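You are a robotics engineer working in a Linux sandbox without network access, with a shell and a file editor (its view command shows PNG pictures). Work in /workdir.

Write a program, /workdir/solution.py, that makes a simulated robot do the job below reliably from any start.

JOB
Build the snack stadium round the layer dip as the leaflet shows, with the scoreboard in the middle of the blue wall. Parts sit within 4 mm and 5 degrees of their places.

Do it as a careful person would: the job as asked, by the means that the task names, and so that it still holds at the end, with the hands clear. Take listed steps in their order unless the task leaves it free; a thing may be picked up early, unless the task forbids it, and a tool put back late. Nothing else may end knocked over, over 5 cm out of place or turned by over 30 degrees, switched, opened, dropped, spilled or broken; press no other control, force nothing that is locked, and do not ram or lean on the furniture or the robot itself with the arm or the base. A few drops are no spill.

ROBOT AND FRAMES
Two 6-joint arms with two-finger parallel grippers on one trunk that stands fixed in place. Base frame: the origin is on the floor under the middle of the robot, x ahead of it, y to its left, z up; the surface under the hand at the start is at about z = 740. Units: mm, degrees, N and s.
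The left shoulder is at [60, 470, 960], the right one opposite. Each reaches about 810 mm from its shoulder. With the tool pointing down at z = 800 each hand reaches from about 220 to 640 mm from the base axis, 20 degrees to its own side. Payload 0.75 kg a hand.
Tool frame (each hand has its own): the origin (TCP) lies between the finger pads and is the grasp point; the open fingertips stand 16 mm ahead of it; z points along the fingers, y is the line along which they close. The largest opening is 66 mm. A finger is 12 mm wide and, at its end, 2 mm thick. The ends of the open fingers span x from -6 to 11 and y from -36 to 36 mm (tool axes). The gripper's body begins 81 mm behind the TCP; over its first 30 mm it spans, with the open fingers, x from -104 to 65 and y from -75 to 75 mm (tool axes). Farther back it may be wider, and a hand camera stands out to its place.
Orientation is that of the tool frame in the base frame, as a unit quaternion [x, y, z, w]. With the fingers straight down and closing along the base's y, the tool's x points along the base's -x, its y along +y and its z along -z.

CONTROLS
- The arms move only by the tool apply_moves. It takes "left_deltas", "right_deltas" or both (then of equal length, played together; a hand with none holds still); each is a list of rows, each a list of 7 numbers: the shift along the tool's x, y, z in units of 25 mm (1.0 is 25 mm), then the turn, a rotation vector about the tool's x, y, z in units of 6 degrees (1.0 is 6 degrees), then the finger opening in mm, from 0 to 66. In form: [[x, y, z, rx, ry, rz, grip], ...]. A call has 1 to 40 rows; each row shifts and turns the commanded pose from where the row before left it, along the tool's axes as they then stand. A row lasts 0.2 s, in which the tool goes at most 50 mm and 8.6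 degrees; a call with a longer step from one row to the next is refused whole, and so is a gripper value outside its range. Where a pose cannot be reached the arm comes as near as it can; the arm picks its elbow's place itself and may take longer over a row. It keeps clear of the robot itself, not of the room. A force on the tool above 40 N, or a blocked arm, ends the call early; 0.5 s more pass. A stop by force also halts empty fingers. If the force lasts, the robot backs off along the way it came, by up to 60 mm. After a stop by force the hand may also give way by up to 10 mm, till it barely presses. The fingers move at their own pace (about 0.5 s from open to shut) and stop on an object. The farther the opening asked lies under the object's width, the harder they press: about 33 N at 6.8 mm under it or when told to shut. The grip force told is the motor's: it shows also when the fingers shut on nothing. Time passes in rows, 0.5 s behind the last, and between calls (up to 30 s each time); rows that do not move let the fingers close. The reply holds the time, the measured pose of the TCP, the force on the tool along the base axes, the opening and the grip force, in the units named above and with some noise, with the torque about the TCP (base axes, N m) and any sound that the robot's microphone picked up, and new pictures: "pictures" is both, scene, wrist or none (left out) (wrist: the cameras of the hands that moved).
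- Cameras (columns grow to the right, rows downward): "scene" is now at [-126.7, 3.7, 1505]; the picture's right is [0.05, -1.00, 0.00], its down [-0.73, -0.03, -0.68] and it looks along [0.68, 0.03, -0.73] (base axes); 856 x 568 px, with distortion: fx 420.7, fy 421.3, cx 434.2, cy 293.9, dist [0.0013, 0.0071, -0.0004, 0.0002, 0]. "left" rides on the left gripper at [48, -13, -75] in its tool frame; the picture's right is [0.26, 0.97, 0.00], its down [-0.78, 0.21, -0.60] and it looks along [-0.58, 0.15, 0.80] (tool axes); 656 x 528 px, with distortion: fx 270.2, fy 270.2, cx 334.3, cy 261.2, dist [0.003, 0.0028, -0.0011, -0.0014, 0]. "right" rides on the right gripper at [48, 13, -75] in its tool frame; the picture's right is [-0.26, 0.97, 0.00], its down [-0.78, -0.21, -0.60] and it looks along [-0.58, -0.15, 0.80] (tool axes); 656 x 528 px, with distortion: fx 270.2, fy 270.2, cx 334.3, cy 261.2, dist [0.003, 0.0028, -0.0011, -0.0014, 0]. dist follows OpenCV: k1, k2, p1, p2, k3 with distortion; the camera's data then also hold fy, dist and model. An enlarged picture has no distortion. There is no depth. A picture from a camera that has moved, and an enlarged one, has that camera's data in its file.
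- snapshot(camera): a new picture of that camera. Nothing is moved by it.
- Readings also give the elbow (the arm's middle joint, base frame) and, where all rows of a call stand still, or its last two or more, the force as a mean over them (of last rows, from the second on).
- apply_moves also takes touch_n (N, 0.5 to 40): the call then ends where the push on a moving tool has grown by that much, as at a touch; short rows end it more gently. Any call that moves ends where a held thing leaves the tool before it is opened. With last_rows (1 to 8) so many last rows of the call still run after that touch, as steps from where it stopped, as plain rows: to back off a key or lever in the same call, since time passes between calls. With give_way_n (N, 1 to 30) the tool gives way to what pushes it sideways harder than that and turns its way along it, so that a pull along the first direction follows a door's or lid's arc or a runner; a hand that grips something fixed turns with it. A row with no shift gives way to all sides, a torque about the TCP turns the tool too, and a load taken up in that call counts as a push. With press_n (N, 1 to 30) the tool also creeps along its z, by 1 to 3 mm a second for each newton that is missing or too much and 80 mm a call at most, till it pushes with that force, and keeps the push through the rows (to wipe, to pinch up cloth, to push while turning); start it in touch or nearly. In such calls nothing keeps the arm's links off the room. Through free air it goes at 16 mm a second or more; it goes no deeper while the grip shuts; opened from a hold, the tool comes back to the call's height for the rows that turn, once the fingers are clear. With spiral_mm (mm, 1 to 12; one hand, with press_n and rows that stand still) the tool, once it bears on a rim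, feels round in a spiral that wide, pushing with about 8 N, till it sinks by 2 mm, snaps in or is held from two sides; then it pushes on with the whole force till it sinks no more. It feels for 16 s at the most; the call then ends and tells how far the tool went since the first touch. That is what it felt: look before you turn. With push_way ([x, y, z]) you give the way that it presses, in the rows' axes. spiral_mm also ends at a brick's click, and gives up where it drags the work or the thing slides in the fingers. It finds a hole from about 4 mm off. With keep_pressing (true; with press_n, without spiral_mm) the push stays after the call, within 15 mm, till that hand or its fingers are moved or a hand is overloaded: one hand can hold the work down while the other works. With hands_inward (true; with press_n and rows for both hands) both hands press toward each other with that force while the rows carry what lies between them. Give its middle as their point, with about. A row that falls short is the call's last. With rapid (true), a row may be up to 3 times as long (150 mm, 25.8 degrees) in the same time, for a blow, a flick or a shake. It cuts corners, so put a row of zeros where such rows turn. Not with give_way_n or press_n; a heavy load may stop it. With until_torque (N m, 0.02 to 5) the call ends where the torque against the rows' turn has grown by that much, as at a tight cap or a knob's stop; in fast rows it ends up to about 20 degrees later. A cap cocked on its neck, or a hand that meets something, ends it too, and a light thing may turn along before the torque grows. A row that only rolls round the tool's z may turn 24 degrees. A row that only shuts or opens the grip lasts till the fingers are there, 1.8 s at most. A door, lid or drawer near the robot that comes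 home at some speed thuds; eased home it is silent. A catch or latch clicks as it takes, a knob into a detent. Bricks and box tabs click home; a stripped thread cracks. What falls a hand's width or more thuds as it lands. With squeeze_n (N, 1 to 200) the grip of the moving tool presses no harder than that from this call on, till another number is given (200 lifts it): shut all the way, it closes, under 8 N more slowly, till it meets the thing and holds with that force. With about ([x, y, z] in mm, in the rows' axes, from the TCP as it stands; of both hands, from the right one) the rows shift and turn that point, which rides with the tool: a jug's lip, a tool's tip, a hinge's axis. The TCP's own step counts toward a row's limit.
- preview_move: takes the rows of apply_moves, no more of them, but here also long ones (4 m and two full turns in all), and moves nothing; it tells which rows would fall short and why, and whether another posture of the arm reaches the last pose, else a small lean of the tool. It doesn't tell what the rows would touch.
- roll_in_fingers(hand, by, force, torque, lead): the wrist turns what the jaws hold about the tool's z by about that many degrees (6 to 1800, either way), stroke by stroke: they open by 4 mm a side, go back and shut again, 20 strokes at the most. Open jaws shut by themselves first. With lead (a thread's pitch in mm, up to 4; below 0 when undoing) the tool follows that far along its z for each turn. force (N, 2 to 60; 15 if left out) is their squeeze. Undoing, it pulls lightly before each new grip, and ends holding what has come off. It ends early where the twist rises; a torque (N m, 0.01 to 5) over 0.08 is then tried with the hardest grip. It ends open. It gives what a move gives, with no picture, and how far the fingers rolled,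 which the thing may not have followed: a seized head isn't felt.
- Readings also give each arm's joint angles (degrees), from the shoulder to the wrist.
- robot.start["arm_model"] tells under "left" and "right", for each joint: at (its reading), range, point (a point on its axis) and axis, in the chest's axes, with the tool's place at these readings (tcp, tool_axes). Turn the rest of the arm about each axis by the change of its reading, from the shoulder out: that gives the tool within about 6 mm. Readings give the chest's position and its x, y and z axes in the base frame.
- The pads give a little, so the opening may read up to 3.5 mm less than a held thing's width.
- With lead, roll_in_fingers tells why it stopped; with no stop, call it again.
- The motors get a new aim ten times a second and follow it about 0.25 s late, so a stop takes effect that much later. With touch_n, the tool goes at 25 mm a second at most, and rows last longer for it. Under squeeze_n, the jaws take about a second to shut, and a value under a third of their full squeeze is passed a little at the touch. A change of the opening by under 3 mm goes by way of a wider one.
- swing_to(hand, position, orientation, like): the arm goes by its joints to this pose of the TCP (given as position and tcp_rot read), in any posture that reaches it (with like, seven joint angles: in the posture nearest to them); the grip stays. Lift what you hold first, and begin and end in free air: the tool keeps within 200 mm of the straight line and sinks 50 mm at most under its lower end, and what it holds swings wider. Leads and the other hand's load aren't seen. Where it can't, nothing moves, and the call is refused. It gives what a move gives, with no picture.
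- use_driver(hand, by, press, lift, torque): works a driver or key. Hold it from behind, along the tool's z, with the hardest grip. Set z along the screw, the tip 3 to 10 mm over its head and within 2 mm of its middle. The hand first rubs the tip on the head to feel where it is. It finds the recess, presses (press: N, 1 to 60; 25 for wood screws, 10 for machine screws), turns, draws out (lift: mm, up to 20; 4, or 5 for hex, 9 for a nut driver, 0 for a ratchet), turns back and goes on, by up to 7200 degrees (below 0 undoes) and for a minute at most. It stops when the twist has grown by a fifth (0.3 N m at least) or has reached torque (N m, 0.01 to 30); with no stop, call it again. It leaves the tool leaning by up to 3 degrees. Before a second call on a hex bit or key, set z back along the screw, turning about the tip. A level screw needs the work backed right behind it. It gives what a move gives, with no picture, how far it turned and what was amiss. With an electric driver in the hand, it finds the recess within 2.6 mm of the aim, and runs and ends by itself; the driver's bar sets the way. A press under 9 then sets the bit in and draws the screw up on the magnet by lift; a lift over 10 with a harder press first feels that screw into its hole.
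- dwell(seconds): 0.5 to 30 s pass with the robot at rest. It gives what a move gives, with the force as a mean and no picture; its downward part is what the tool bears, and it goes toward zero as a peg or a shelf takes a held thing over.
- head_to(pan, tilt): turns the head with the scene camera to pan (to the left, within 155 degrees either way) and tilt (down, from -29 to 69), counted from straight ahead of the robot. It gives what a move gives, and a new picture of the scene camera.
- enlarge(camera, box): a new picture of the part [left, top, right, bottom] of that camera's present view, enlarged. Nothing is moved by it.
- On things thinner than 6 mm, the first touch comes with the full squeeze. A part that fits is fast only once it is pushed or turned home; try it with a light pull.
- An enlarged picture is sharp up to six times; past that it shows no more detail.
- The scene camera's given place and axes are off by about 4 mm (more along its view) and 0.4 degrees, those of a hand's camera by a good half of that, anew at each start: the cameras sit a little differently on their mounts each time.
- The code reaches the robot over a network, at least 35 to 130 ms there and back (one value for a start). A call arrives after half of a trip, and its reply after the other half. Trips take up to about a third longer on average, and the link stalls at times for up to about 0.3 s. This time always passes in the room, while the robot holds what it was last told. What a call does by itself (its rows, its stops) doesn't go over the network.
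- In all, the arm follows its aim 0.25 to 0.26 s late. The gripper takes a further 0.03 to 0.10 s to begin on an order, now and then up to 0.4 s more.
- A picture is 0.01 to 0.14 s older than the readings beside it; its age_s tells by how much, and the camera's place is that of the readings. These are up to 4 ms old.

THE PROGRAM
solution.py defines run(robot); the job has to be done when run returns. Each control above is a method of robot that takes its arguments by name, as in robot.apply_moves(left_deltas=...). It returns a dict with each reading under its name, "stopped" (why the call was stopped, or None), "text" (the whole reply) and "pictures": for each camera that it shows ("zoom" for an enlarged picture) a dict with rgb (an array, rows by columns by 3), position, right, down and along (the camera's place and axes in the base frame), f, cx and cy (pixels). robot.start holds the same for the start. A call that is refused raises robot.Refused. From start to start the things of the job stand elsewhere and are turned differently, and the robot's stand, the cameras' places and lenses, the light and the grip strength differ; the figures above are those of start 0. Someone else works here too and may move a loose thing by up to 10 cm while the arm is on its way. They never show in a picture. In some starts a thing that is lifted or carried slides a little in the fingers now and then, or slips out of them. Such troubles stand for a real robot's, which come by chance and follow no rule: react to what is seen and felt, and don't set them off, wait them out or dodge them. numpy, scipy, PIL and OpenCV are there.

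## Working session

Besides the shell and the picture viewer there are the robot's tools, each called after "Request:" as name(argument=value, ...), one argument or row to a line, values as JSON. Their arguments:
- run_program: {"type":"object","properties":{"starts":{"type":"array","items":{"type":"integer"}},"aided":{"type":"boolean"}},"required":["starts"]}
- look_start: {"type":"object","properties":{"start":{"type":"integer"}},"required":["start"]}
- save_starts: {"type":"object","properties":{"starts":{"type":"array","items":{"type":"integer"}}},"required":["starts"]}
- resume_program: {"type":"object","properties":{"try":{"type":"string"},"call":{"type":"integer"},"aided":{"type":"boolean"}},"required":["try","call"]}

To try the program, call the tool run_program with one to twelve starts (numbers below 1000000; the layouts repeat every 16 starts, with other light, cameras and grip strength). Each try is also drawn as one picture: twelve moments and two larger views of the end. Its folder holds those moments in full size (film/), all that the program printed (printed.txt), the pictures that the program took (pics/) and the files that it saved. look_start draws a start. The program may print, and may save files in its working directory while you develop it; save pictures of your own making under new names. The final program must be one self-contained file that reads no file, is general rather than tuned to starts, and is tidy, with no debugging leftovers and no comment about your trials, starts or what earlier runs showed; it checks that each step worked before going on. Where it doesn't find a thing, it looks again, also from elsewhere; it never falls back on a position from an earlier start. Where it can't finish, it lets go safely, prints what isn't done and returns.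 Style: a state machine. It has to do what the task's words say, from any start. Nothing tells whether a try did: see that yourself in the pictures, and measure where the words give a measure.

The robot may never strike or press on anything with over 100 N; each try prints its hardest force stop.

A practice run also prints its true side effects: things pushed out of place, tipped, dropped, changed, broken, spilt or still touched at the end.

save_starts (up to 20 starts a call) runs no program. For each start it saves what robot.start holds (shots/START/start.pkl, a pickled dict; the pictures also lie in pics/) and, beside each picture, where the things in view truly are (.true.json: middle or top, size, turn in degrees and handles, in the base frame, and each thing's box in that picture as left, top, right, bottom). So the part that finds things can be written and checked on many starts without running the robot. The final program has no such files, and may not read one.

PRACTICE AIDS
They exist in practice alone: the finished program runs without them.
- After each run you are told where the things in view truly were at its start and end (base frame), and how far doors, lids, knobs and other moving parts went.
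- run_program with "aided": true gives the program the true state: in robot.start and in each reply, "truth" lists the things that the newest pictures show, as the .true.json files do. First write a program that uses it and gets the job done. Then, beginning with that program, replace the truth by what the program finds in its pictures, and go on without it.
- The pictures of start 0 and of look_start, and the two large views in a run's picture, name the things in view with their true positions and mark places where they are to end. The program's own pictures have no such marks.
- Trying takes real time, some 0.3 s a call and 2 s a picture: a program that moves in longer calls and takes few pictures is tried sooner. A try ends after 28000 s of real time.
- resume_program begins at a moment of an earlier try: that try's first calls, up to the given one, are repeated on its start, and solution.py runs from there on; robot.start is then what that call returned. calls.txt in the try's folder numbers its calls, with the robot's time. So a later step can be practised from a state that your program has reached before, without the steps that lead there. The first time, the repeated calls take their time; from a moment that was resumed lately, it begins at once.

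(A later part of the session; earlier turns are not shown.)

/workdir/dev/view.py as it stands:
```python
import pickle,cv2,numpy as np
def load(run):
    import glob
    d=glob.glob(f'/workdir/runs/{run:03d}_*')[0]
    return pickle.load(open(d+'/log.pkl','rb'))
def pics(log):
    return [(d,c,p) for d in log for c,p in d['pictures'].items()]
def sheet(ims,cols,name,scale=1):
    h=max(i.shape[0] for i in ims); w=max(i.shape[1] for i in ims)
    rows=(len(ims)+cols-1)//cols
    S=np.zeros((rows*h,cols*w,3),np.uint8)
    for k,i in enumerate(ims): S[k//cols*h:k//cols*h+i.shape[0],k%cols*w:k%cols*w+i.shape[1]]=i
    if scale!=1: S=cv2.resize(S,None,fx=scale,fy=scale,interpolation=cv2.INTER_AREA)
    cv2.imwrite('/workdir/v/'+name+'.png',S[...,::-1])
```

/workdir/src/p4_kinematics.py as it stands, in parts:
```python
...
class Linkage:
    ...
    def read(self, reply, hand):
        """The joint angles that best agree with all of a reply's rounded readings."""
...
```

Request:
run_program(
  starts=[0,1,2,3,4,5,6,7],
)

```text
start 0: the program ran to its end; ended at 6 s after 9 calls; force stops 0; side effects: none; picture: runs/010_start0/film.png
truly, at the start (base frame, mm): stadium base middle [480.0, -55.0, 750.0], turned -90.0 degrees; layer dip dish middle [341.0, -340.0, 770.0], turned -92.0 degrees; red snack tray middle [465.0, -425.0, 761.0], turned -87.0 degrees; blue snack tray middle [537.0, -375.0, 761.0], turned -90.0 degrees; white snack tray middle [621.0, -324.0, 761.0], turned -99.0 degrees; black snack tray middle [613.0, -458.0, 761.0], turned -72.0 degrees; red stadium wall middle [437.0, 408.0, 778.0], turned 10.0 degrees; blue stadium wall middle [443.0, 373.0, 778.0], turned 10.0 degrees; white stadium wall middle [449.0, 337.0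, 778.0], turned 10.0 degrees; white stadium wall middle [455.0, 302.0, 778.0], turned 10.0 degrees; corner post middle [298.0, -31.0, 782.0], turned 171.0 degrees; corner post middle [767.0, 245.0, 782.0], turned 46.0 degrees; corner post middle [697.0, 204.0, 782.0], turned 99.0 degrees; corner post middle [316.0, 243.0, 782.0], turned 163.0 degrees; goal post middle [320.0, 177.0, 808.0], turned -88.0 degrees; orange pennant middle [487.0, 162.0, 792.0], turned -87.0 degrees
truly, at the end (base frame, mm): stadium base middle [480.0, -55.0, 750.0], turned -90.0 degrees; layer dip dish middle [341.0, -340.0, 770.0], turned -92.0 degrees; red snack tray middle [465.0, -425.0, 761.0], turned -87.0 degrees; blue snack tray middle [537.0, -375.0, 761.0], turned -90.0 degrees; white snack tray middle [621.0, -324.0, 761.0], turned -99.0 degrees; black snack tray middle [613.0, -458.0, 761.0], turned -72.0 degrees; red stadium wall middle [437.0, 408.0, 778.0], turned 10.0 degrees; blue stadium wall middle [443.0, 373.0, 778.0], turned 10.0 degrees; white stadium wall middle [449.0, 337.0, 778.0], turned 10.0 degrees; white stadium wall middle [455.0, 302.0, 778.0], turned 10.0 degrees; corner post middle [298.0, -31.0, 782.0], turned 171.0 degrees; corner post middle [767.0, 245.0, 782.0], turned 46.0 degrees; corner post middle [697.0, 204.0, 782.0], turned 99.0 degrees; corner post middle [316.0, 243.0, 782.0], turned 163.0 degrees; goal post middle [320.0, 177.0, 808.0], turned -88.0 degrees; orange pennant middle [487.0, 162.0, 792.0], turned -87.0 degrees

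start 1: the program ran to its end; ended at 6 s after 9 calls; force stops 0; side effects: none; picture: runs/010_start1/film.png
truly, at the start (base frame, mm): stadium base middle [480.0, 45.0, 750.0], turned -90.0 degrees; layer dip dish middle [337.0, -281.0, 770.0], turned -84.0 degrees; red snack tray middle [446.0, -263.0, 761.0], turned -89.0 degrees; blue snack tray middle [530.0, -279.0, 761.0], turned -88.0 degrees; white snack tray middle [613.0, -233.0, 761.0], turned -93.0 degrees; black snack tray middle [610.0, -356.0, 761.0], turned -95.0 degrees; red stadium wall middle [458.0, 535.0, 778.0], turned -10.0 degrees; blue stadium wall middle [452.0, 500.0, 778.0], turned -10.0 degrees; white stadium wall middle [445.0, 464.0, 778.0], turned -10.0 degrees; white stadium wall middle [439.0, 429.0, 778.0], turned -10.0 degrees; corner post middle [640.0, 429.0, 782.0], turned -179.0 degrees; corner post middle [444.0, 347.0, 782.0], turned -82.0 degrees; corner post middle [661.0, 142.0, 782.0], turned 45.0 degrees; corner post middle [733.0, 180.0, 782.0], turned 33.0 degrees; goal post middle [378.0, 279.0, 808.0], turned -90.0 degrees; orange pennant middle [544.0, 257.0, 792.0], turned -90.0 degrees
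truly, at the end (base frame, mm): stadium base middle [480.0, 45.0, 750.0], turned -90.0 degrees; layer dip dish middle [337.0, -281.0, 770.0], turned -84.0 degrees; red snack tray middle [446.0, -263.0, 761.0], turned -89.0 degrees; blue snack tray middle [530.0, -279.0, 761.0], turned -88.0 degrees; white snack tray middle [613.0, -233.0, 761.0], turned -93.0 degrees; black snack tray middle [610.0, -356.0, 761.0], turned -95.0 degrees; red stadium wall middle [458.0, 535.0, 778.0], turned -10.0 degrees; blue stadium wall middle [452.0, 500.0, 778.0], turned -10.0 degrees; white stadium wall middle [445.0, 464.0, 778.0], turned -10.0 degrees; white stadium wall middle [439.0, 429.0, 778.0], turned -10.0 degrees; corner post middle [640.0, 429.0, 782.0], turned -179.0 degrees; corner post middle [444.0, 347.0, 782.0], turned -82.0 degrees; corner post middle [661.0, 142.0, 782.0], turned 45.0 degrees; corner post middle [733.0, 180.0, 782.0], turned 33.0 degrees; goal post middle [378.0, 279.0, 808.0], turned -90.0 degrees; orange pennant middle [544.0, 257.0, 792.0], turned -90.0 degrees

start 2: the program ran to its end; ended at 7 s after 9 calls; force stops 0; side effects: none; picture: runs/010_start2/film.png
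truly, at the start (base frame, mm): stadium base middle [484.0, -67.0, 750.0], turned -88.0 degrees; layer dip dish middle [344.0, -410.0, 770.0], turned 90.0 degrees; red snack tray middle [463.0, -395.0, 761.0], turned -95.0 degrees; blue snack tray middle [552.0, -374.0, 761.0], turned -92.0 degrees; white snack tray middle [619.0, -333.0, 761.0], turned -92.0 degrees; black snack tray middle [628.0, -453.0, 761.0], turned -87.0 degrees; red stadium wall middle [495.0, 443.0, 778.0], turned -12.0 degrees; blue stadium wall middle [488.0, 408.0, 778.0], turned -12.0 degrees; white stadium wall middle [481.0, 373.0, 778.0], turned -12.0 degrees; white stadium wall middle [473.0, 338.0, 778.0], turned -12.0 degrees; corner post middle [297.0, 171.0, 782.0], turned -7.0 degrees; corner post middle [658.0, 158.0, 782.0], turned 89.0 degrees; corner post middle [609.0, 262.0, 782.0], turned -139.0 degrees; corner post middle [325.0, 284.0, 782.0], turned 52.0 degrees; goal post middle [365.0, 198.0, 808.0], turned -91.0 degrees; orange pennant middle [530.0, 172.0, 792.0], turned -91.0 degrees
truly, at the end (base frame, mm): stadium base middle [484.0, -67.0, 750.0], turned -88.0 degrees; layer dip dish middle [344.0, -410.0, 770.0], turned 90.0 degrees; red snack tray middle [463.0, -395.0, 761.0], turned -95.0 degrees; blue snack tray middle [552.0, -374.0, 761.0], turned -92.0 degrees; white snack tray middle [619.0, -333.0, 761.0], turned -92.0 degrees; black snack tray middle [628.0, -453.0, 761.0], turned -87.0 degrees; red stadium wall middle [495.0, 443.0, 778.0], turned -12.0 degrees; blue stadium wall middle [488.0, 408.0, 778.0], turned -12.0 degrees; white stadium wall middle [481.0, 373.0, 778.0], turned -12.0 degrees; white stadium wall middle [473.0, 338.0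, 778.0], turned -12.0 degrees; corner post middle [297.0, 171.0, 782.0], turned -7.0 degrees; corner post middle [658.0, 158.0, 782.0], turned 89.0 degrees; corner post middle [609.0, 262.0, 782.0], turned -139.0 degrees; corner post middle [325.0, 284.0, 782.0], turned 52.0 degrees; goal post middle [365.0, 198.0, 808.0], turned -91.0 degrees; orange pennant middle [530.0, 172.0, 792.0], turned -91.0 degrees

start 3: the program ran to its end; ended at 7 s after 9 calls; force stops 0; side effects: none; picture: runs/010_start3/film.png
truly, at the start (base frame, mm): stadium base middle [480.0, -22.0, 750.0], turned -91.0 degrees; layer dip dish middle [341.0, -371.0, 770.0], turned -82.0 degrees; red snack tray middle [458.0, -330.0, 761.0], turned -97.0 degrees; blue snack tray middle [535.0, -371.0, 761.0], turned -89.0 degrees; white snack tray middle [616.0, -275.0, 761.0], turned -90.0 degrees; black snack tray middle [603.0, -406.0, 761.0], turned -91.0 degrees; red stadium wall middle [499.0, 468.0, 778.0], turned -3.0 degrees; blue stadium wall middle [497.0, 432.0, 778.0], turned -3.0 degrees; white stadium wall middle [495.0, 396.0, 778.0], turned -3.0 degrees; white stadium wall middle [493.0, 360.0, 778.0], turned -3.0 degrees; corner post middle [292.0, 87.0, 782.0], turned -38.0 degrees; corner post middle [315.0, 246.0, 782.0], turned -7.0 degrees; corner post middle [695.0, 210.0, 782.0], turned -41.0 degrees; corner post middle [341.0, 517.0, 782.0], turned 139.0 degrees; goal post middle [396.0, 226.0, 808.0], turned -88.0 degrees; orange pennant middle [563.0, 210.0, 792.0], turned -88.0 degrees
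truly, at the end (base frame, mm): stadium base middle [480.0, -22.0, 750.0], turned -91.0 degrees; layer dip dish middle [341.0, -371.0, 770.0], turned -82.0 degrees; red snack tray middle [458.0, -330.0, 761.0], turned -97.0 degrees; blue snack tray middle [535.0, -371.0, 761.0], turned -89.0 degrees; white snack tray middle [616.0, -275.0, 761.0], turned -90.0 degrees; black snack tray middle [603.0, -406.0, 761.0], turned -91.0 degrees; red stadium wall middle [499.0, 468.0, 778.0], turned -3.0 degrees; blue stadium wall middle [497.0, 432.0, 778.0], turned -3.0 degrees; white stadium wall middle [495.0, 396.0, 778.0], turned -3.0 degrees; white stadium wall middle [493.0, 360.0, 778.0], turned -3.0 degrees; corner post middle [292.0, 87.0, 782.0], turned -38.0 degrees; corner post middle [315.0, 246.0, 782.0], turned -7.0 degrees; corner post middle [695.0, 210.0, 782.0], turned -41.0 degrees; corner post middle [341.0, 517.0, 782.0], turned 139.0 degrees; goal post middle [396.0, 226.0, 808.0], turned -88.0 degrees; orange pennant middle [563.0, 210.0, 792.0], turned -88.0 degrees

start 4: the program ran to its end; ended at 7 s after 9 calls; force stops 0; side effects: none; picture: runs/010_start4/film.png
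truly, at the start (base frame, mm): stadium base middle [480.0, -160.0, 750.0], turned -89.0 degrees; layer dip dish middle [352.0, -537.0, 770.0], turned -104.0 degrees; red snack tray middle [458.0, -475.0, 761.0], turned -90.0 degrees; blue snack tray middle [531.0, -540.0, 761.0], turned 99.0 degrees; white snack tray middle [611.0, -417.0, 761.0], turned -92.0 degrees; black snack tray middle [617.0, -574.0, 761.0], turned -89.0 degrees; red stadium wall middle [475.0, 309.0, 778.0], turned 5.0 degrees; blue stadium wall middle [479.0, 273.0, 778.0], turned 5.0 degrees; white stadium wall middle [482.0, 237.0, 778.0], turned 5.0 degrees; white stadium wall middle [485.0, 201.0, 778.0], turned 5.0 degrees; corner post middle [336.0, 180.0, 782.0], turned -64.0 degrees; corner post middle [289.0, 11.0, 782.0], turned -33.0 degrees; corner post middle [540.0, 428.0, 782.0], turned 122.0 degrees; corner post middle [715.0, 139.0, 782.0], turned -52.0 degrees; goal post middle [320.0, 88.0, 808.0], turned -91.0 degrees; orange pennant middle [485.0, 63.0, 792.0], turned -91.0 degrees
truly, at the end (base frame, mm): stadium base middle [480.0, -160.0, 750.0], turned -89.0 degrees; layer dip dish middle [352.0, -537.0, 770.0], turned -104.0 degrees; red snack tray middle [458.0, -475.0, 761.0], turned -90.0 degrees; blue snack tray middle [531.0, -540.0, 761.0], turned 99.0 degrees; white snack tray middle [611.0, -417.0, 761.0], turned -92.0 degrees; black snack tray middle [617.0, -574.0, 761.0], turned -89.0 degrees; red stadium wall middle [475.0, 309.0, 778.0], turned 5.0 degrees; blue stadium wall middle [479.0, 273.0, 778.0], turned 5.0 degrees; white stadium wall middle [482.0, 237.0, 778.0], turned 5.0 degrees; white stadium wall middle [485.0, 201.0, 778.0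], turned 5.0 degrees; corner post middle [336.0, 180.0, 782.0], turned -64.0 degrees; corner post middle [289.0, 11.0, 782.0], turned -33.0 degrees; corner post middle [540.0, 428.0, 782.0], turned 122.0 degrees; corner post middle [715.0, 139.0, 782.0], turned -52.0 degrees; goal post middle [320.0, 88.0, 808.0], turned -91.0 degrees; orange pennant middle [485.0, 63.0, 792.0], turned -91.0 degrees

start 5: the program ran to its end; ended at 7 s after 9 calls; force stops 0; side effects: none; picture: runs/010_start5/film.png
truly, at the start (base frame, mm): stadium base middle [480.0, -55.0, 750.0], turned -90.0 degrees; layer dip dish middle [357.0, -399.0, 770.0], turned -75.0 degrees; red snack tray middle [458.0, -375.0, 761.0], turned -90.0 degrees; blue snack tray middle [525.0, -398.0, 761.0], turned -89.0 degrees; white snack tray middle [604.0, -325.0, 761.0], turned -87.0 degrees; black snack tray middle [616.0, -455.0, 761.0], turned -100.0 degrees; red stadium wall middle [443.0, 391.0, 778.0], turned -8.0 degrees; blue stadium wall middle [438.0, 356.0, 778.0], turned -8.0 degrees; white stadium wall middle [433.0, 320.0, 778.0], turned -8.0 degrees; white stadium wall middle [428.0, 284.0, 778.0], turned -8.0 degrees; corner post middle [397.0, 460.0, 782.0], turned -115.0 degrees; corner post middle [561.0, 503.0, 782.0], turned -91.0 degrees; corner post middle [301.0, 36.0, 782.0], turned -65.0 degrees; corner post middle [622.0, 190.0, 782.0], turned 39.0 degrees; goal post middle [320.0, 177.0, 808.0], turned -86.0 degrees; orange pennant middle [487.0, 165.0, 792.0], turned -86.0 degrees
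truly, at the end (base frame, mm): stadium base middle [480.0, -55.0, 750.0], turned -90.0 degrees; layer dip dish middle [357.0, -399.0, 770.0], turned -75.0 degrees; red snack tray middle [458.0, -375.0, 761.0], turned -90.0 degrees; blue snack tray middle [525.0, -398.0, 761.0], turned -89.0 degrees; white snack tray middle [604.0, -325.0, 761.0], turned -87.0 degrees; black snack tray middle [616.0, -455.0, 761.0], turned -100.0 degrees; red stadium wall middle [443.0, 391.0, 778.0], turned -8.0 degrees; blue stadium wall middle [438.0, 356.0, 778.0], turned -8.0 degrees; white stadium wall middle [433.0, 320.0, 778.0], turned -8.0 degrees; white stadium wall middle [428.0, 284.0, 778.0], turned -8.0 degrees; corner post middle [397.0, 460.0, 782.0], turned -115.0 degrees; corner post middle [561.0, 503.0, 782.0], turned -91.0 degrees; corner post middle [301.0, 36.0, 782.0], turned -65.0 degrees; corner post middle [622.0, 190.0, 782.0], turned 39.0 degrees; goal post middle [320.0, 177.0, 808.0], turned -86.0 degrees; orange pennant middle [487.0, 165.0, 792.0], turned -86.0 degrees

start 6: the program ran to its end; ended at 6 s after 9 calls; force stops 0; side effects: none; picture: runs/010_start6/film.png
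truly, at the start (base frame, mm): stadium base middle [445.0, 32.0, 750.0], turned -88.0 degrees; layer dip dish middle [348.0, -341.0, 770.0], turned 84.0 degrees; red snack tray middle [464.0, -325.0, 761.0], turned -91.0 degrees; blue snack tray middle [532.0, -323.0, 761.0], turned -91.0 degrees; white snack tray middle [616.0, -225.0, 761.0], turned -90.0 degrees; black snack tray middle [612.0, -374.0, 761.0], turned -87.0 degrees; red stadium wall middle [522.0, 508.0, 778.0], turned -10.0 degrees; blue stadium wall middle [515.0, 472.0, 778.0], turned -10.0 degrees; white stadium wall middle [509.0, 437.0, 778.0], turned -10.0 degrees; white stadium wall middle [502.0, 402.0, 778.0], turned -10.0 degrees; corner post middle [310.0, 347.0, 782.0], turned 79.0 degrees; corner post middle [352.0, 408.0, 782.0], turned 27.0 degrees; corner post middle [674.0, 131.0, 782.0], turned 6.0 degrees; corner post middle [384.0, 599.0, 782.0], turned -148.0 degrees; goal post middle [386.0, 291.0, 808.0], turned -92.0 degrees; orange pennant middle [551.0, 262.0, 792.0], turned -92.0 degrees
truly, at the end (base frame, mm): stadium base middle [445.0, 32.0, 750.0], turned -88.0 degrees; layer dip dish middle [348.0, -341.0, 770.0], turned 84.0 degrees; red snack tray middle [464.0, -325.0, 761.0], turned -91.0 degrees; blue snack tray middle [532.0, -323.0, 761.0], turned -91.0 degrees; white snack tray middle [616.0, -225.0, 761.0], turned -90.0 degrees; black snack tray middle [612.0, -374.0, 761.0], turned -87.0 degrees; red stadium wall middle [522.0, 508.0, 778.0], turned -10.0 degrees; blue stadium wall middle [515.0, 472.0, 778.0], turned -10.0 degrees; white stadium wall middle [509.0, 437.0, 778.0], turned -10.0 degrees; white stadium wall middle [502.0, 402.0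, 778.0], turned -10.0 degrees; corner post middle [310.0, 347.0, 782.0], turned 79.0 degrees; corner post middle [352.0, 408.0, 782.0], turned 27.0 degrees; corner post middle [674.0, 131.0, 782.0], turned 6.0 degrees; corner post middle [384.0, 599.0, 782.0], turned -148.0 degrees; goal post middle [386.0, 291.0, 808.0], turned -92.0 degrees; orange pennant middle [551.0, 262.0, 792.0], turned -92.0 degrees

start 7: the program ran to its end; ended at 6 s after 9 calls; force stops 0; side effects: none; picture: runs/010_start7/film.png
truly, at the start (base frame, mm): stadium base middle [430.0, -5.0, 750.0], turned -90.0 degrees; layer dip dish middle [320.0, -306.0, 770.0], turned -89.0 degrees; red snack tray middle [423.0, -359.0, 761.0], turned -90.0 degrees; blue snack tray middle [495.0, -314.0, 761.0], turned -88.0 degrees; white snack tray middle [569.0, -284.0, 761.0], turned -96.0 degrees; black snack tray middle [570.0, -415.0, 761.0], turned -90.0 degrees; red stadium wall middle [436.0, 446.0, 778.0], turned 1.0 degrees; blue stadium wall middle [436.0, 410.0, 778.0], turned 1.0 degrees; white stadium wall middle [437.0, 374.0, 778.0], turned 1.0 degrees; white stadium wall middle [438.0, 338.0, 778.0], turned 1.0 degrees; corner post middle [286.0, 269.0, 782.0], turned -94.0 degrees; corner post middle [415.0, 535.0, 782.0], turned 174.0 degrees; corner post middle [728.0, 247.0, 782.0], turned -171.0 degrees; corner post middle [563.0, 291.0, 782.0], turned -97.0 degrees; goal post middle [386.0, 210.0, 808.0], turned -82.0 degrees; orange pennant middle [554.0, 211.0, 792.0], turned -82.0 degrees
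truly, at the end (base frame, mm): stadium base middle [430.0, -5.0, 750.0], turned -90.0 degrees; layer dip dish middle [320.0, -306.0, 770.0], turned -89.0 degrees; red snack tray middle [423.0, -359.0, 761.0], turned -90.0 degrees; blue snack tray middle [495.0, -314.0, 761.0], turned -88.0 degrees; white snack tray middle [569.0, -284.0, 761.0], turned -96.0 degrees; black snack tray middle [570.0, -415.0, 761.0], turned -90.0 degrees; red stadium wall middle [436.0, 446.0, 778.0], turned 1.0 degrees; blue stadium wall middle [436.0, 410.0, 778.0], turned 1.0 degrees; white stadium wall middle [437.0, 374.0, 778.0], turned 1.0 degrees; white stadium wall middle [438.0, 338.0, 778.0], turned 1.0 degrees; corner post middle [286.0, 269.0, 782.0], turned -94.0 degrees; corner post middle [415.0, 535.0, 782.0], turned 174.0 degrees; corner post middle [728.0, 247.0, 782.0], turned -171.0 degrees; corner post middle [563.0, 291.0, 782.0], turned -97.0 degrees; goal post middle [386.0, 210.0, 808.0], turned -82.0 degrees; orange pennant middle [554.0, 211.0, 792.0], turned -82.0 degrees
```

Request:
run_program(
  starts=[8,9,10,11,12,13,14,15],
)

```text
start 8: the program ran to its end; ended at 6 s after 9 calls; force stops 0; side effects: none; picture: runs/011_start8/film.png
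truly, at the start (base frame, mm): stadium base middle [480.0, -55.0, 750.0], turned -90.0 degrees; layer dip dish middle [346.0, -386.0, 770.0], turned -84.0 degrees; red snack tray middle [460.0, -367.0, 761.0], turned -98.0 degrees; blue snack tray middle [539.0, -386.0, 761.0], turned -88.0 degrees; white snack tray middle [616.0, -328.0, 761.0], turned -91.0 degrees; black snack tray middle [615.0, -475.0, 761.0], turned -83.0 degrees; red stadium wall middle [461.0, 396.0, 778.0], turned 4.0 degrees; blue stadium wall middle [464.0, 360.0, 778.0], turned 4.0 degrees; white stadium wall middle [466.0, 324.0, 778.0], turned 4.0 degrees; white stadium wall middle [468.0, 288.0, 778.0], turned 4.0 degrees; corner post middle [290.0, 2.0, 782.0], turned 7.0 degrees; corner post middle [466.0, 496.0, 782.0], turned -132.0 degrees; corner post middle [657.0, 138.0, 782.0], turned -16.0 degrees; corner post middle [528.0, 491.0, 782.0], turned -1.0 degrees; goal post middle [357.0, 227.0, 808.0], turned -98.0 degrees; orange pennant middle [519.0, 182.0, 792.0], turned -98.0 degrees
truly, at the end (base frame, mm): stadium base middle [480.0, -55.0, 750.0], turned -90.0 degrees; layer dip dish middle [346.0, -386.0, 770.0], turned -84.0 degrees; red snack tray middle [460.0, -367.0, 761.0], turned -98.0 degrees; blue snack tray middle [539.0, -386.0, 761.0], turned -88.0 degrees; white snack tray middle [616.0, -328.0, 761.0], turned -91.0 degrees; black snack tray middle [615.0, -475.0, 761.0], turned -83.0 degrees; red stadium wall middle [461.0, 396.0, 778.0], turned 4.0 degrees; blue stadium wall middle [464.0, 360.0, 778.0], turned 4.0 degrees; white stadium wall middle [466.0, 324.0, 778.0], turned 4.0 degrees; white stadium wall middle [468.0, 288.0, 778.0], turned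 4.0 degrees; corner post middle [290.0, 2.0, 782.0], turned 7.0 degrees; corner post middle [466.0, 496.0, 782.0], turned -132.0 degrees; corner post middle [657.0, 138.0, 782.0], turned -16.0 degrees; corner post middle [528.0, 491.0, 782.0], turned -1.0 degrees; goal post middle [357.0, 227.0, 808.0], turned -98.0 degrees; orange pennant middle [519.0, 182.0, 792.0], turned -98.0 degrees

start 9: the program ran to its end; ended at 7 s after 9 calls; force stops 0; side effects: none; picture: runs/011_start9/film.png
truly, at the start (base frame, mm): stadium base middle [499.0, -63.0, 750.0], turned -92.0 degrees; layer dip dish middle [357.0, -345.0, 770.0], turned -89.0 degrees; red snack tray middle [461.0, -431.0, 761.0], turned -91.0 degrees; blue snack tray middle [532.0, -390.0, 761.0], turned -88.0 degrees; white snack tray middle [603.0, -333.0, 761.0], turned -90.0 degrees; black snack tray middle [618.0, -451.0, 761.0], turned -88.0 degrees; red stadium wall middle [501.0, 402.0, 778.0], turned -3.0 degrees; blue stadium wall middle [499.0, 366.0, 778.0], turned -3.0 degrees; white stadium wall middle [497.0, 330.0, 778.0], turned -3.0 degrees; white stadium wall middle [496.0, 294.0, 778.0], turned -3.0 degrees; corner post middle [296.0, -32.0, 782.0], turned 88.0 degrees; corner post middle [310.0, 58.0, 782.0], turned 99.0 degrees; corner post middle [527.0, 498.0, 782.0], turned -15.0 degrees; corner post middle [327.0, 270.0, 782.0], turned -80.0 degrees; goal post middle [324.0, 188.0, 808.0], turned -91.0 degrees; orange pennant middle [490.0, 161.0, 792.0], turned -91.0 degrees
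truly, at the end (base frame, mm): stadium base middle [499.0, -63.0, 750.0], turned -92.0 degrees; layer dip dish middle [357.0, -345.0, 770.0], turned -89.0 degrees; red snack tray middle [461.0, -431.0, 761.0], turned -91.0 degrees; blue snack tray middle [532.0, -390.0, 761.0], turned -88.0 degrees; white snack tray middle [603.0, -333.0, 761.0], turned -90.0 degrees; black snack tray middle [618.0, -451.0, 761.0], turned -88.0 degrees; red stadium wall middle [501.0, 402.0, 778.0], turned -3.0 degrees; blue stadium wall middle [499.0, 366.0, 778.0], turned -3.0 degrees; white stadium wall middle [497.0, 330.0, 778.0], turned -3.0 degrees; white stadium wall middle [496.0, 294.0, 778.0], turned -3.0 degrees; corner post middle [296.0, -32.0, 782.0], turned 88.0 degrees; corner post middle [310.0, 58.0, 782.0], turned 99.0 degrees; corner post middle [527.0, 498.0, 782.0], turned -15.0 degrees; corner post middle [327.0, 270.0, 782.0], turned -80.0 degrees; goal post middle [324.0, 188.0, 808.0], turned -91.0 degrees; orange pennant middle [490.0, 161.0, 792.0], turned -91.0 degrees

start 10: the program ran to its end; ended at 6 s after 9 calls; force stops 0; side effects: none; picture: runs/011_start10/film.png
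truly, at the start (base frame, mm): stadium base middle [490.0, -69.0, 750.0], turned -90.0 degrees; layer dip dish middle [342.0, -410.0, 770.0], turned 87.0 degrees; red snack tray middle [443.0, -398.0, 761.0], turned -87.0 degrees; blue snack tray middle [517.0, -410.0, 761.0], turned -88.0 degrees; white snack tray middle [603.0, -324.0, 761.0], turned -94.0 degrees; black snack tray middle [620.0, -454.0, 761.0], turned -92.0 degrees; red stadium wall middle [566.0, 397.0, 778.0], turned -10.0 degrees; blue stadium wall middle [559.0, 361.0, 778.0], turned -10.0 degrees; white stadium wall middle [553.0, 326.0, 778.0], turned -10.0 degrees; white stadium wall middle [546.0, 291.0, 778.0], turned -10.0 degrees; corner post middle [310.0, 80.0, 782.0], turned -157.0 degrees; corner post middle [375.0, 243.0, 782.0], turned 62.0 degrees; corner post middle [319.0, 254.0, 782.0], turned 128.0 degrees; corner post middle [681.0, -41.0, 782.0], turned 59.0 degrees; goal post middle [375.0, 186.0, 808.0], turned -92.0 degrees; orange pennant middle [540.0, 159.0, 792.0], turned -92.0 degrees
truly, at the end (base frame, mm): stadium base middle [490.0, -69.0, 750.0], turned -90.0 degrees; layer dip dish middle [342.0, -410.0, 770.0], turned 87.0 degrees; red snack tray middle [443.0, -398.0, 761.0], turned -87.0 degrees; blue snack tray middle [517.0, -410.0, 761.0], turned -88.0 degrees; white snack tray middle [603.0, -324.0, 761.0], turned -94.0 degrees; black snack tray middle [620.0, -454.0, 761.0], turned -92.0 degrees; red stadium wall middle [566.0, 397.0, 778.0], turned -10.0 degrees; blue stadium wall middle [559.0, 361.0, 778.0], turned -10.0 degrees; white stadium wall middle [553.0, 326.0, 778.0], turned -10.0 degrees; white stadium wall middle [546.0, 291.0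, 778.0], turned -10.0 degrees; corner post middle [310.0, 80.0, 782.0], turned -157.0 degrees; corner post middle [375.0, 243.0, 782.0], turned 62.0 degrees; corner post middle [319.0, 254.0, 782.0], turned 128.0 degrees; corner post middle [681.0, -41.0, 782.0], turned 59.0 degrees; goal post middle [375.0, 186.0, 808.0], turned -92.0 degrees; orange pennant middle [540.0, 159.0, 792.0], turned -92.0 degrees

start 11: the program ran to its end; ended at 6 s after 9 calls; force stops 0; side effects: none; picture: runs/011_start11/film.png
truly, at the start (base frame, mm): stadium base middle [480.0, -55.0, 750.0], turned -90.0 degrees; layer dip dish middle [326.0, -375.0, 770.0], turned -90.0 degrees; red snack tray middle [446.0, -355.0, 761.0], turned -109.0 degrees; blue snack tray middle [537.0, -375.0, 761.0], turned -90.0 degrees; white snack tray middle [620.0, -330.0, 761.0], turned -87.0 degrees; black snack tray middle [624.0, -463.0, 761.0], turned -90.0 degrees; red stadium wall middle [505.0, 412.0, 778.0], turned -8.0 degrees; blue stadium wall middle [499.0, 376.0, 778.0], turned -8.0 degrees; white stadium wall middle [494.0, 341.0, 778.0], turned -8.0 degrees; white stadium wall middle [489.0, 305.0, 778.0], turned -8.0 degrees; corner post middle [340.0, 289.0, 782.0], turned 102.0 degrees; corner post middle [419.0, 478.0, 782.0], turned 137.0 degrees; corner post middle [620.0, 250.0, 782.0], turned -3.0 degrees; corner post middle [683.0, 58.0, 782.0], turned -76.0 degrees; goal post middle [370.0, 179.0, 808.0], turned -90.0 degrees; orange pennant middle [536.0, 157.0, 792.0], turned -90.0 degrees
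truly, at the end (base frame, mm): stadium base middle [480.0, -55.0, 750.0], turned -90.0 degrees; layer dip dish middle [326.0, -375.0, 770.0], turned -90.0 degrees; red snack tray middle [446.0, -355.0, 761.0], turned -109.0 degrees; blue snack tray middle [537.0, -375.0, 761.0], turned -90.0 degrees; white snack tray middle [620.0, -330.0, 761.0], turned -87.0 degrees; black snack tray middle [624.0, -463.0, 761.0], turned -90.0 degrees; red stadium wall middle [505.0, 412.0, 778.0], turned -8.0 degrees; blue stadium wall middle [499.0, 376.0, 778.0], turned -8.0 degrees; white stadium wall middle [494.0, 341.0, 778.0], turned -8.0 degrees; white stadium wall middle [489.0, 305.0, 778.0], turned -8.0 degrees; corner post middle [340.0, 289.0, 782.0], turned 102.0 degrees; corner post middle [419.0, 478.0, 782.0], turned 137.0 degrees; corner post middle [620.0, 250.0, 782.0], turned -3.0 degrees; corner post middle [683.0, 58.0, 782.0], turned -76.0 degrees; goal post middle [370.0, 179.0, 808.0], turned -90.0 degrees; orange pennant middle [536.0, 157.0, 792.0], turned -90.0 degrees

start 12: the program ran to its end; ended at 7 s after 9 calls; force stops 0; side effects: none; picture: runs/011_start12/film.png
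truly, at the start (base frame, mm): stadium base middle [493.0, -59.0, 750.0], turned -89.0 degrees; layer dip dish middle [350.0, -372.0, 770.0], turned -95.0 degrees; red snack tray middle [466.0, -395.0, 761.0], turned -85.0 degrees; blue snack tray middle [537.0, -375.0, 761.0], turned -90.0 degrees; white snack tray middle [614.0, -331.0, 761.0], turned -103.0 degrees; black snack tray middle [627.0, -473.0, 761.0], turned -85.0 degrees; red stadium wall middle [450.0, 423.0, 778.0], turned 0.0 degrees; blue stadium wall middle [450.0, 387.0, 778.0], turned 0.0 degrees; white stadium wall middle [450.0, 351.0, 778.0], turned 0.0 degrees; white stadium wall middle [450.0, 315.0, 778.0], turned 0.0 degrees; corner post middle [411.0, 254.0, 782.0], turned -127.0 degrees; corner post middle [627.0, 234.0, 782.0], turned 9.0 degrees; corner post middle [288.0, 145.0, 782.0], turned 155.0 degrees; corner post middle [416.0, 530.0, 782.0], turned 99.0 degrees; goal post middle [391.0, 181.0, 808.0], turned -90.0 degrees; orange pennant middle [557.0, 158.0, 792.0], turned -90.0 degrees
truly, at the end (base frame, mm): stadium base middle [493.0, -59.0, 750.0], turned -89.0 degrees; layer dip dish middle [350.0, -372.0, 770.0], turned -95.0 degrees; red snack tray middle [466.0, -395.0, 761.0], turned -85.0 degrees; blue snack tray middle [537.0, -375.0, 761.0], turned -90.0 degrees; white snack tray middle [614.0, -331.0, 761.0], turned -103.0 degrees; black snack tray middle [627.0, -473.0, 761.0], turned -85.0 degrees; red stadium wall middle [450.0, 423.0, 778.0], turned 0.0 degrees; blue stadium wall middle [450.0, 387.0, 778.0], turned 0.0 degrees; white stadium wall middle [450.0, 351.0, 778.0], turned 0.0 degrees; white stadium wall middle [450.0, 315.0, 778.0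], turned 0.0 degrees; corner post middle [411.0, 254.0, 782.0], turned -127.0 degrees; corner post middle [627.0, 234.0, 782.0], turned 9.0 degrees; corner post middle [288.0, 145.0, 782.0], turned 155.0 degrees; corner post middle [416.0, 530.0, 782.0], turned 99.0 degrees; goal post middle [391.0, 181.0, 808.0], turned -90.0 degrees; orange pennant middle [557.0, 158.0, 792.0], turned -90.0 degrees

start 13: the program ran to its end; ended at 6 s after 9 calls; force stops 0; side effects: none; picture: runs/011_start13/film.png
truly, at the start (base frame, mm): stadium base middle [503.0, -67.0, 750.0], turned -90.0 degrees; layer dip dish middle [365.0, -345.0, 770.0], turned -92.0 degrees; red snack tray middle [390.0, -499.0, 761.0], turned 3.0 degrees; blue snack tray middle [539.0, -390.0, 761.0], turned -88.0 degrees; white snack tray middle [605.0, -329.0, 761.0], turned -89.0 degrees; black snack tray middle [613.0, -457.0, 761.0], turned -89.0 degrees; red stadium wall middle [495.0, 362.0, 778.0], turned -17.0 degrees; blue stadium wall middle [485.0, 328.0, 778.0], turned -17.0 degrees; white stadium wall middle [474.0, 293.0, 778.0], turned -17.0 degrees; white stadium wall middle [464.0, 259.0, 778.0], turned -17.0 degrees; corner post middle [314.0, -74.0, 782.0], turned -159.0 degrees; corner post middle [598.0, 500.0, 782.0], turned 55.0 degrees; corner post middle [313.0, 121.0, 782.0], turned -32.0 degrees; corner post middle [702.0, 243.0, 782.0], turned 90.0 degrees; goal post middle [370.0, 179.0, 808.0], turned -90.0 degrees; orange pennant middle [536.0, 156.0, 792.0], turned -90.0 degrees
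truly, at the end (base frame, mm): stadium base middle [503.0, -67.0, 750.0], turned -90.0 degrees; layer dip dish middle [365.0, -345.0, 770.0], turned -92.0 degrees; red snack tray middle [390.0, -499.0, 761.0], turned 3.0 degrees; blue snack tray middle [539.0, -390.0, 761.0], turned -88.0 degrees; white snack tray middle [605.0, -329.0, 761.0], turned -89.0 degrees; black snack tray middle [613.0, -457.0, 761.0], turned -89.0 degrees; red stadium wall middle [495.0, 362.0, 778.0], turned -17.0 degrees; blue stadium wall middle [485.0, 328.0, 778.0], turned -17.0 degrees; white stadium wall middle [474.0, 293.0, 778.0], turned -17.0 degrees; white stadium wall middle [464.0, 259.0, 778.0], turned -17.0 degrees; corner post middle [314.0, -74.0, 782.0], turned -159.0 degrees; corner post middle [598.0, 500.0, 782.0], turned 55.0 degrees; corner post middle [313.0, 121.0, 782.0], turned -32.0 degrees; corner post middle [702.0, 243.0, 782.0], turned 90.0 degrees; goal post middle [370.0, 179.0, 808.0], turned -90.0 degrees; orange pennant middle [536.0, 156.0, 792.0], turned -90.0 degrees

start 14: the program ran to its end; ended at 6 s after 9 calls; force stops 0; side effects: none; picture: runs/011_start14/film.png
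truly, at the start (base frame, mm): stadium base middle [426.0, -12.0, 750.0], turned -91.0 degrees; layer dip dish middle [312.0, -339.0, 770.0], turned -83.0 degrees; red snack tray middle [422.0, -344.0, 761.0], turned -89.0 degrees; blue snack tray middle [487.0, -325.0, 761.0], turned -90.0 degrees; white snack tray middle [556.0, -282.0, 761.0], turned -96.0 degrees; black snack tray middle [567.0, -422.0, 761.0], turned -91.0 degrees; red stadium wall middle [496.0, 436.0, 778.0], turned -13.0 degrees; blue stadium wall middle [488.0, 401.0, 778.0], turned -13.0 degrees; white stadium wall middle [480.0, 366.0, 778.0], turned -13.0 degrees; white stadium wall middle [471.0, 331.0, 778.0], turned -13.0 degrees; corner post middle [337.0, 543.0, 782.0], turned 57.0 degrees; corner post middle [299.0, 305.0, 782.0], turned 80.0 degrees; corner post middle [607.0, 98.0, 782.0], turned 131.0 degrees; corner post middle [302.0, 450.0, 782.0], turned -61.0 degrees; goal post middle [293.0, 237.0, 808.0], turned -87.0 degrees; orange pennant middle [460.0, 222.0, 792.0], turned -87.0 degrees
truly, at the end (base frame, mm): stadium base middle [426.0, -12.0, 750.0], turned -91.0 degrees; layer dip dish middle [312.0, -339.0, 770.0], turned -83.0 degrees; red snack tray middle [422.0, -344.0, 761.0], turned -89.0 degrees; blue snack tray middle [487.0, -325.0, 761.0], turned -90.0 degrees; white snack tray middle [556.0, -282.0, 761.0], turned -96.0 degrees; black snack tray middle [567.0, -422.0, 761.0], turned -91.0 degrees; red stadium wall middle [496.0, 436.0, 778.0], turned -13.0 degrees; blue stadium wall middle [488.0, 401.0, 778.0], turned -13.0 degrees; white stadium wall middle [480.0, 366.0, 778.0], turned -13.0 degrees; white stadium wall middle [471.0, 331.0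, 778.0], turned -13.0 degrees; corner post middle [337.0, 543.0, 782.0], turned 57.0 degrees; corner post middle [299.0, 305.0, 782.0], turned 80.0 degrees; corner post middle [607.0, 98.0, 782.0], turned 131.0 degrees; corner post middle [302.0, 450.0, 782.0], turned -61.0 degrees; goal post middle [293.0, 237.0, 808.0], turned -87.0 degrees; orange pennant middle [460.0, 222.0, 792.0], turned -87.0 degrees

start 15: the program ran to its end; ended at 6 s after 9 calls; force stops 0; side effects: none; picture: runs/011_start15/film.png
truly, at the start (base frame, mm): stadium base middle [530.0, -5.0, 750.0], turned -90.0 degrees; layer dip dish middle [408.0, -326.0, 770.0], turned 81.0 degrees; red snack tray middle [521.0, -333.0, 761.0], turned -91.0 degrees; blue snack tray middle [587.0, -325.0, 761.0], turned -90.0 degrees; white snack tray middle [669.0, -258.0, 761.0], turned -78.0 degrees; black snack tray middle [668.0, -385.0, 761.0], turned -104.0 degrees; red stadium wall middle [558.0, 472.0, 778.0], turned -4.0 degrees; blue stadium wall middle [556.0, 436.0, 778.0], turned -4.0 degrees; white stadium wall middle [554.0, 400.0, 778.0], turned -4.0 degrees; white stadium wall middle [551.0, 365.0, 778.0], turned -4.0 degrees; corner post middle [441.0, 536.0, 782.0], turned -134.0 degrees; corner post middle [351.0, 164.0, 782.0], turned 100.0 degrees; corner post middle [358.0, 272.0, 782.0], turned 61.0 degrees; corner post middle [717.0, 132.0, 782.0], turned 84.0 degrees; goal post middle [437.0, 240.0, 808.0], turned -92.0 degrees; orange pennant middle [602.0, 211.0, 792.0], turned -92.0 degrees
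truly, at the end (base frame, mm): stadium base middle [530.0, -5.0, 750.0], turned -90.0 degrees; layer dip dish middle [408.0, -326.0, 770.0], turned 81.0 degrees; red snack tray middle [521.0, -333.0, 761.0], turned -91.0 degrees; blue snack tray middle [587.0, -325.0, 761.0], turned -90.0 degrees; white snack tray middle [669.0, -258.0, 761.0], turned -78.0 degrees; black snack tray middle [668.0, -385.0, 761.0], turned -104.0 degrees; red stadium wall middle [558.0, 472.0, 778.0], turned -4.0 degrees; blue stadium wall middle [556.0, 436.0, 778.0], turned -4.0 degrees; white stadium wall middle [554.0, 400.0, 778.0], turned -4.0 degrees; white stadium wall middle [551.0, 365.0, 778.0], turned -4.0 degrees; corner post middle [441.0, 536.0, 782.0], turned -134.0 degrees; corner post middle [351.0, 164.0, 782.0], turned 100.0 degrees; corner post middle [358.0, 272.0, 782.0], turned 61.0 degrees; corner post middle [717.0, 132.0, 782.0], turned 84.0 degrees; goal post middle [437.0, 240.0, 808.0], turned -92.0 degrees; orange pennant middle [602.0, 211.0, 792.0], turned -92.0 degrees
```

```bash
cd /workdir/dev; cat > pano.py <<'EOF'
def tiles_of(k):
    return pickle.load(open(f'/workdir/runs/{10 if k<8 else 11:03d}_start{k}/log.pkl','rb'))
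def stitched(tiles):
    f=1150.0
    spans=np.array([[(np.array(c)-(t['cx'],t['cy']))*f/t['f'] for c in ((0,0),t['rgb'].shape[1::-1])] for t in tiles])
    low,high=spans[:,0].min(0),spans[:,1].max(0)
    size=tuple(int(v) for v in high-low)
    rgb=np.zeros((size[1],size[0],3),np.uint8)
    for t,(c,_) in zip(tiles,spans):
        k=f/t['f'];s=c-low+(k-1)/2
        cv2.warpAffine(t['rgb'],np.array([[k,0,s[0]],[0,k,s[1]]]),size,rgb,cv2.INTER_CUBIC,cv2.BORDER_TRANSPARENT)
    return dict(tiles[0],rgb=rgb,f=f,fy=f,cx=-low[0],cy=-low[1])
EOF
python3 - <<'EOF'
from lib import *
exec(open('pano.py').read())
ims=[]
for k in (4,6):
    d=tiles_of(k);print(len(d['tiles']),[(t['f'],t.get('fy'),t['cx'],t['cy']) for t in d['tiles']],list(d['tiles'][0]));r=stitched(d['tiles'])['rgb'];print(r.shape);ims.append(r[:,150:2050])
cv2.imwrite('/workdir/v/a.png',np.vstack(ims)[...,::-1])
EOF
```

```text
6 [(1149.9, None, 1105.7, 500.9), (1149.0, None, 1105.3, 227.6), (1148.8, None, 459.3, 500.7), (1148.8, None, 459.3, 227.6), (1149.9, None, -187.4, 500.9), (1149.0, None, -187.1, 227.6)] ['position', 'right', 'down', 'along', 'f', 'cx', 'cy', 'age_s', 'rgb']
(842, 2150, 3)
6 [(1151.3, None, 1108.5, 499.8), (1150.2, None, 1107.9, 223.7), (1147.1, None, 461.0, 499.1), (1147.1, None, 461.0, 223.9), (1151.3, None, -186.6, 499.8), (1150.2, None, -186.1, 223.7)] ['position', 'right', 'down', 'along', 'f', 'cx', 'cy', 'age_s', 'rgb']
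(846, 2149, 3)
```

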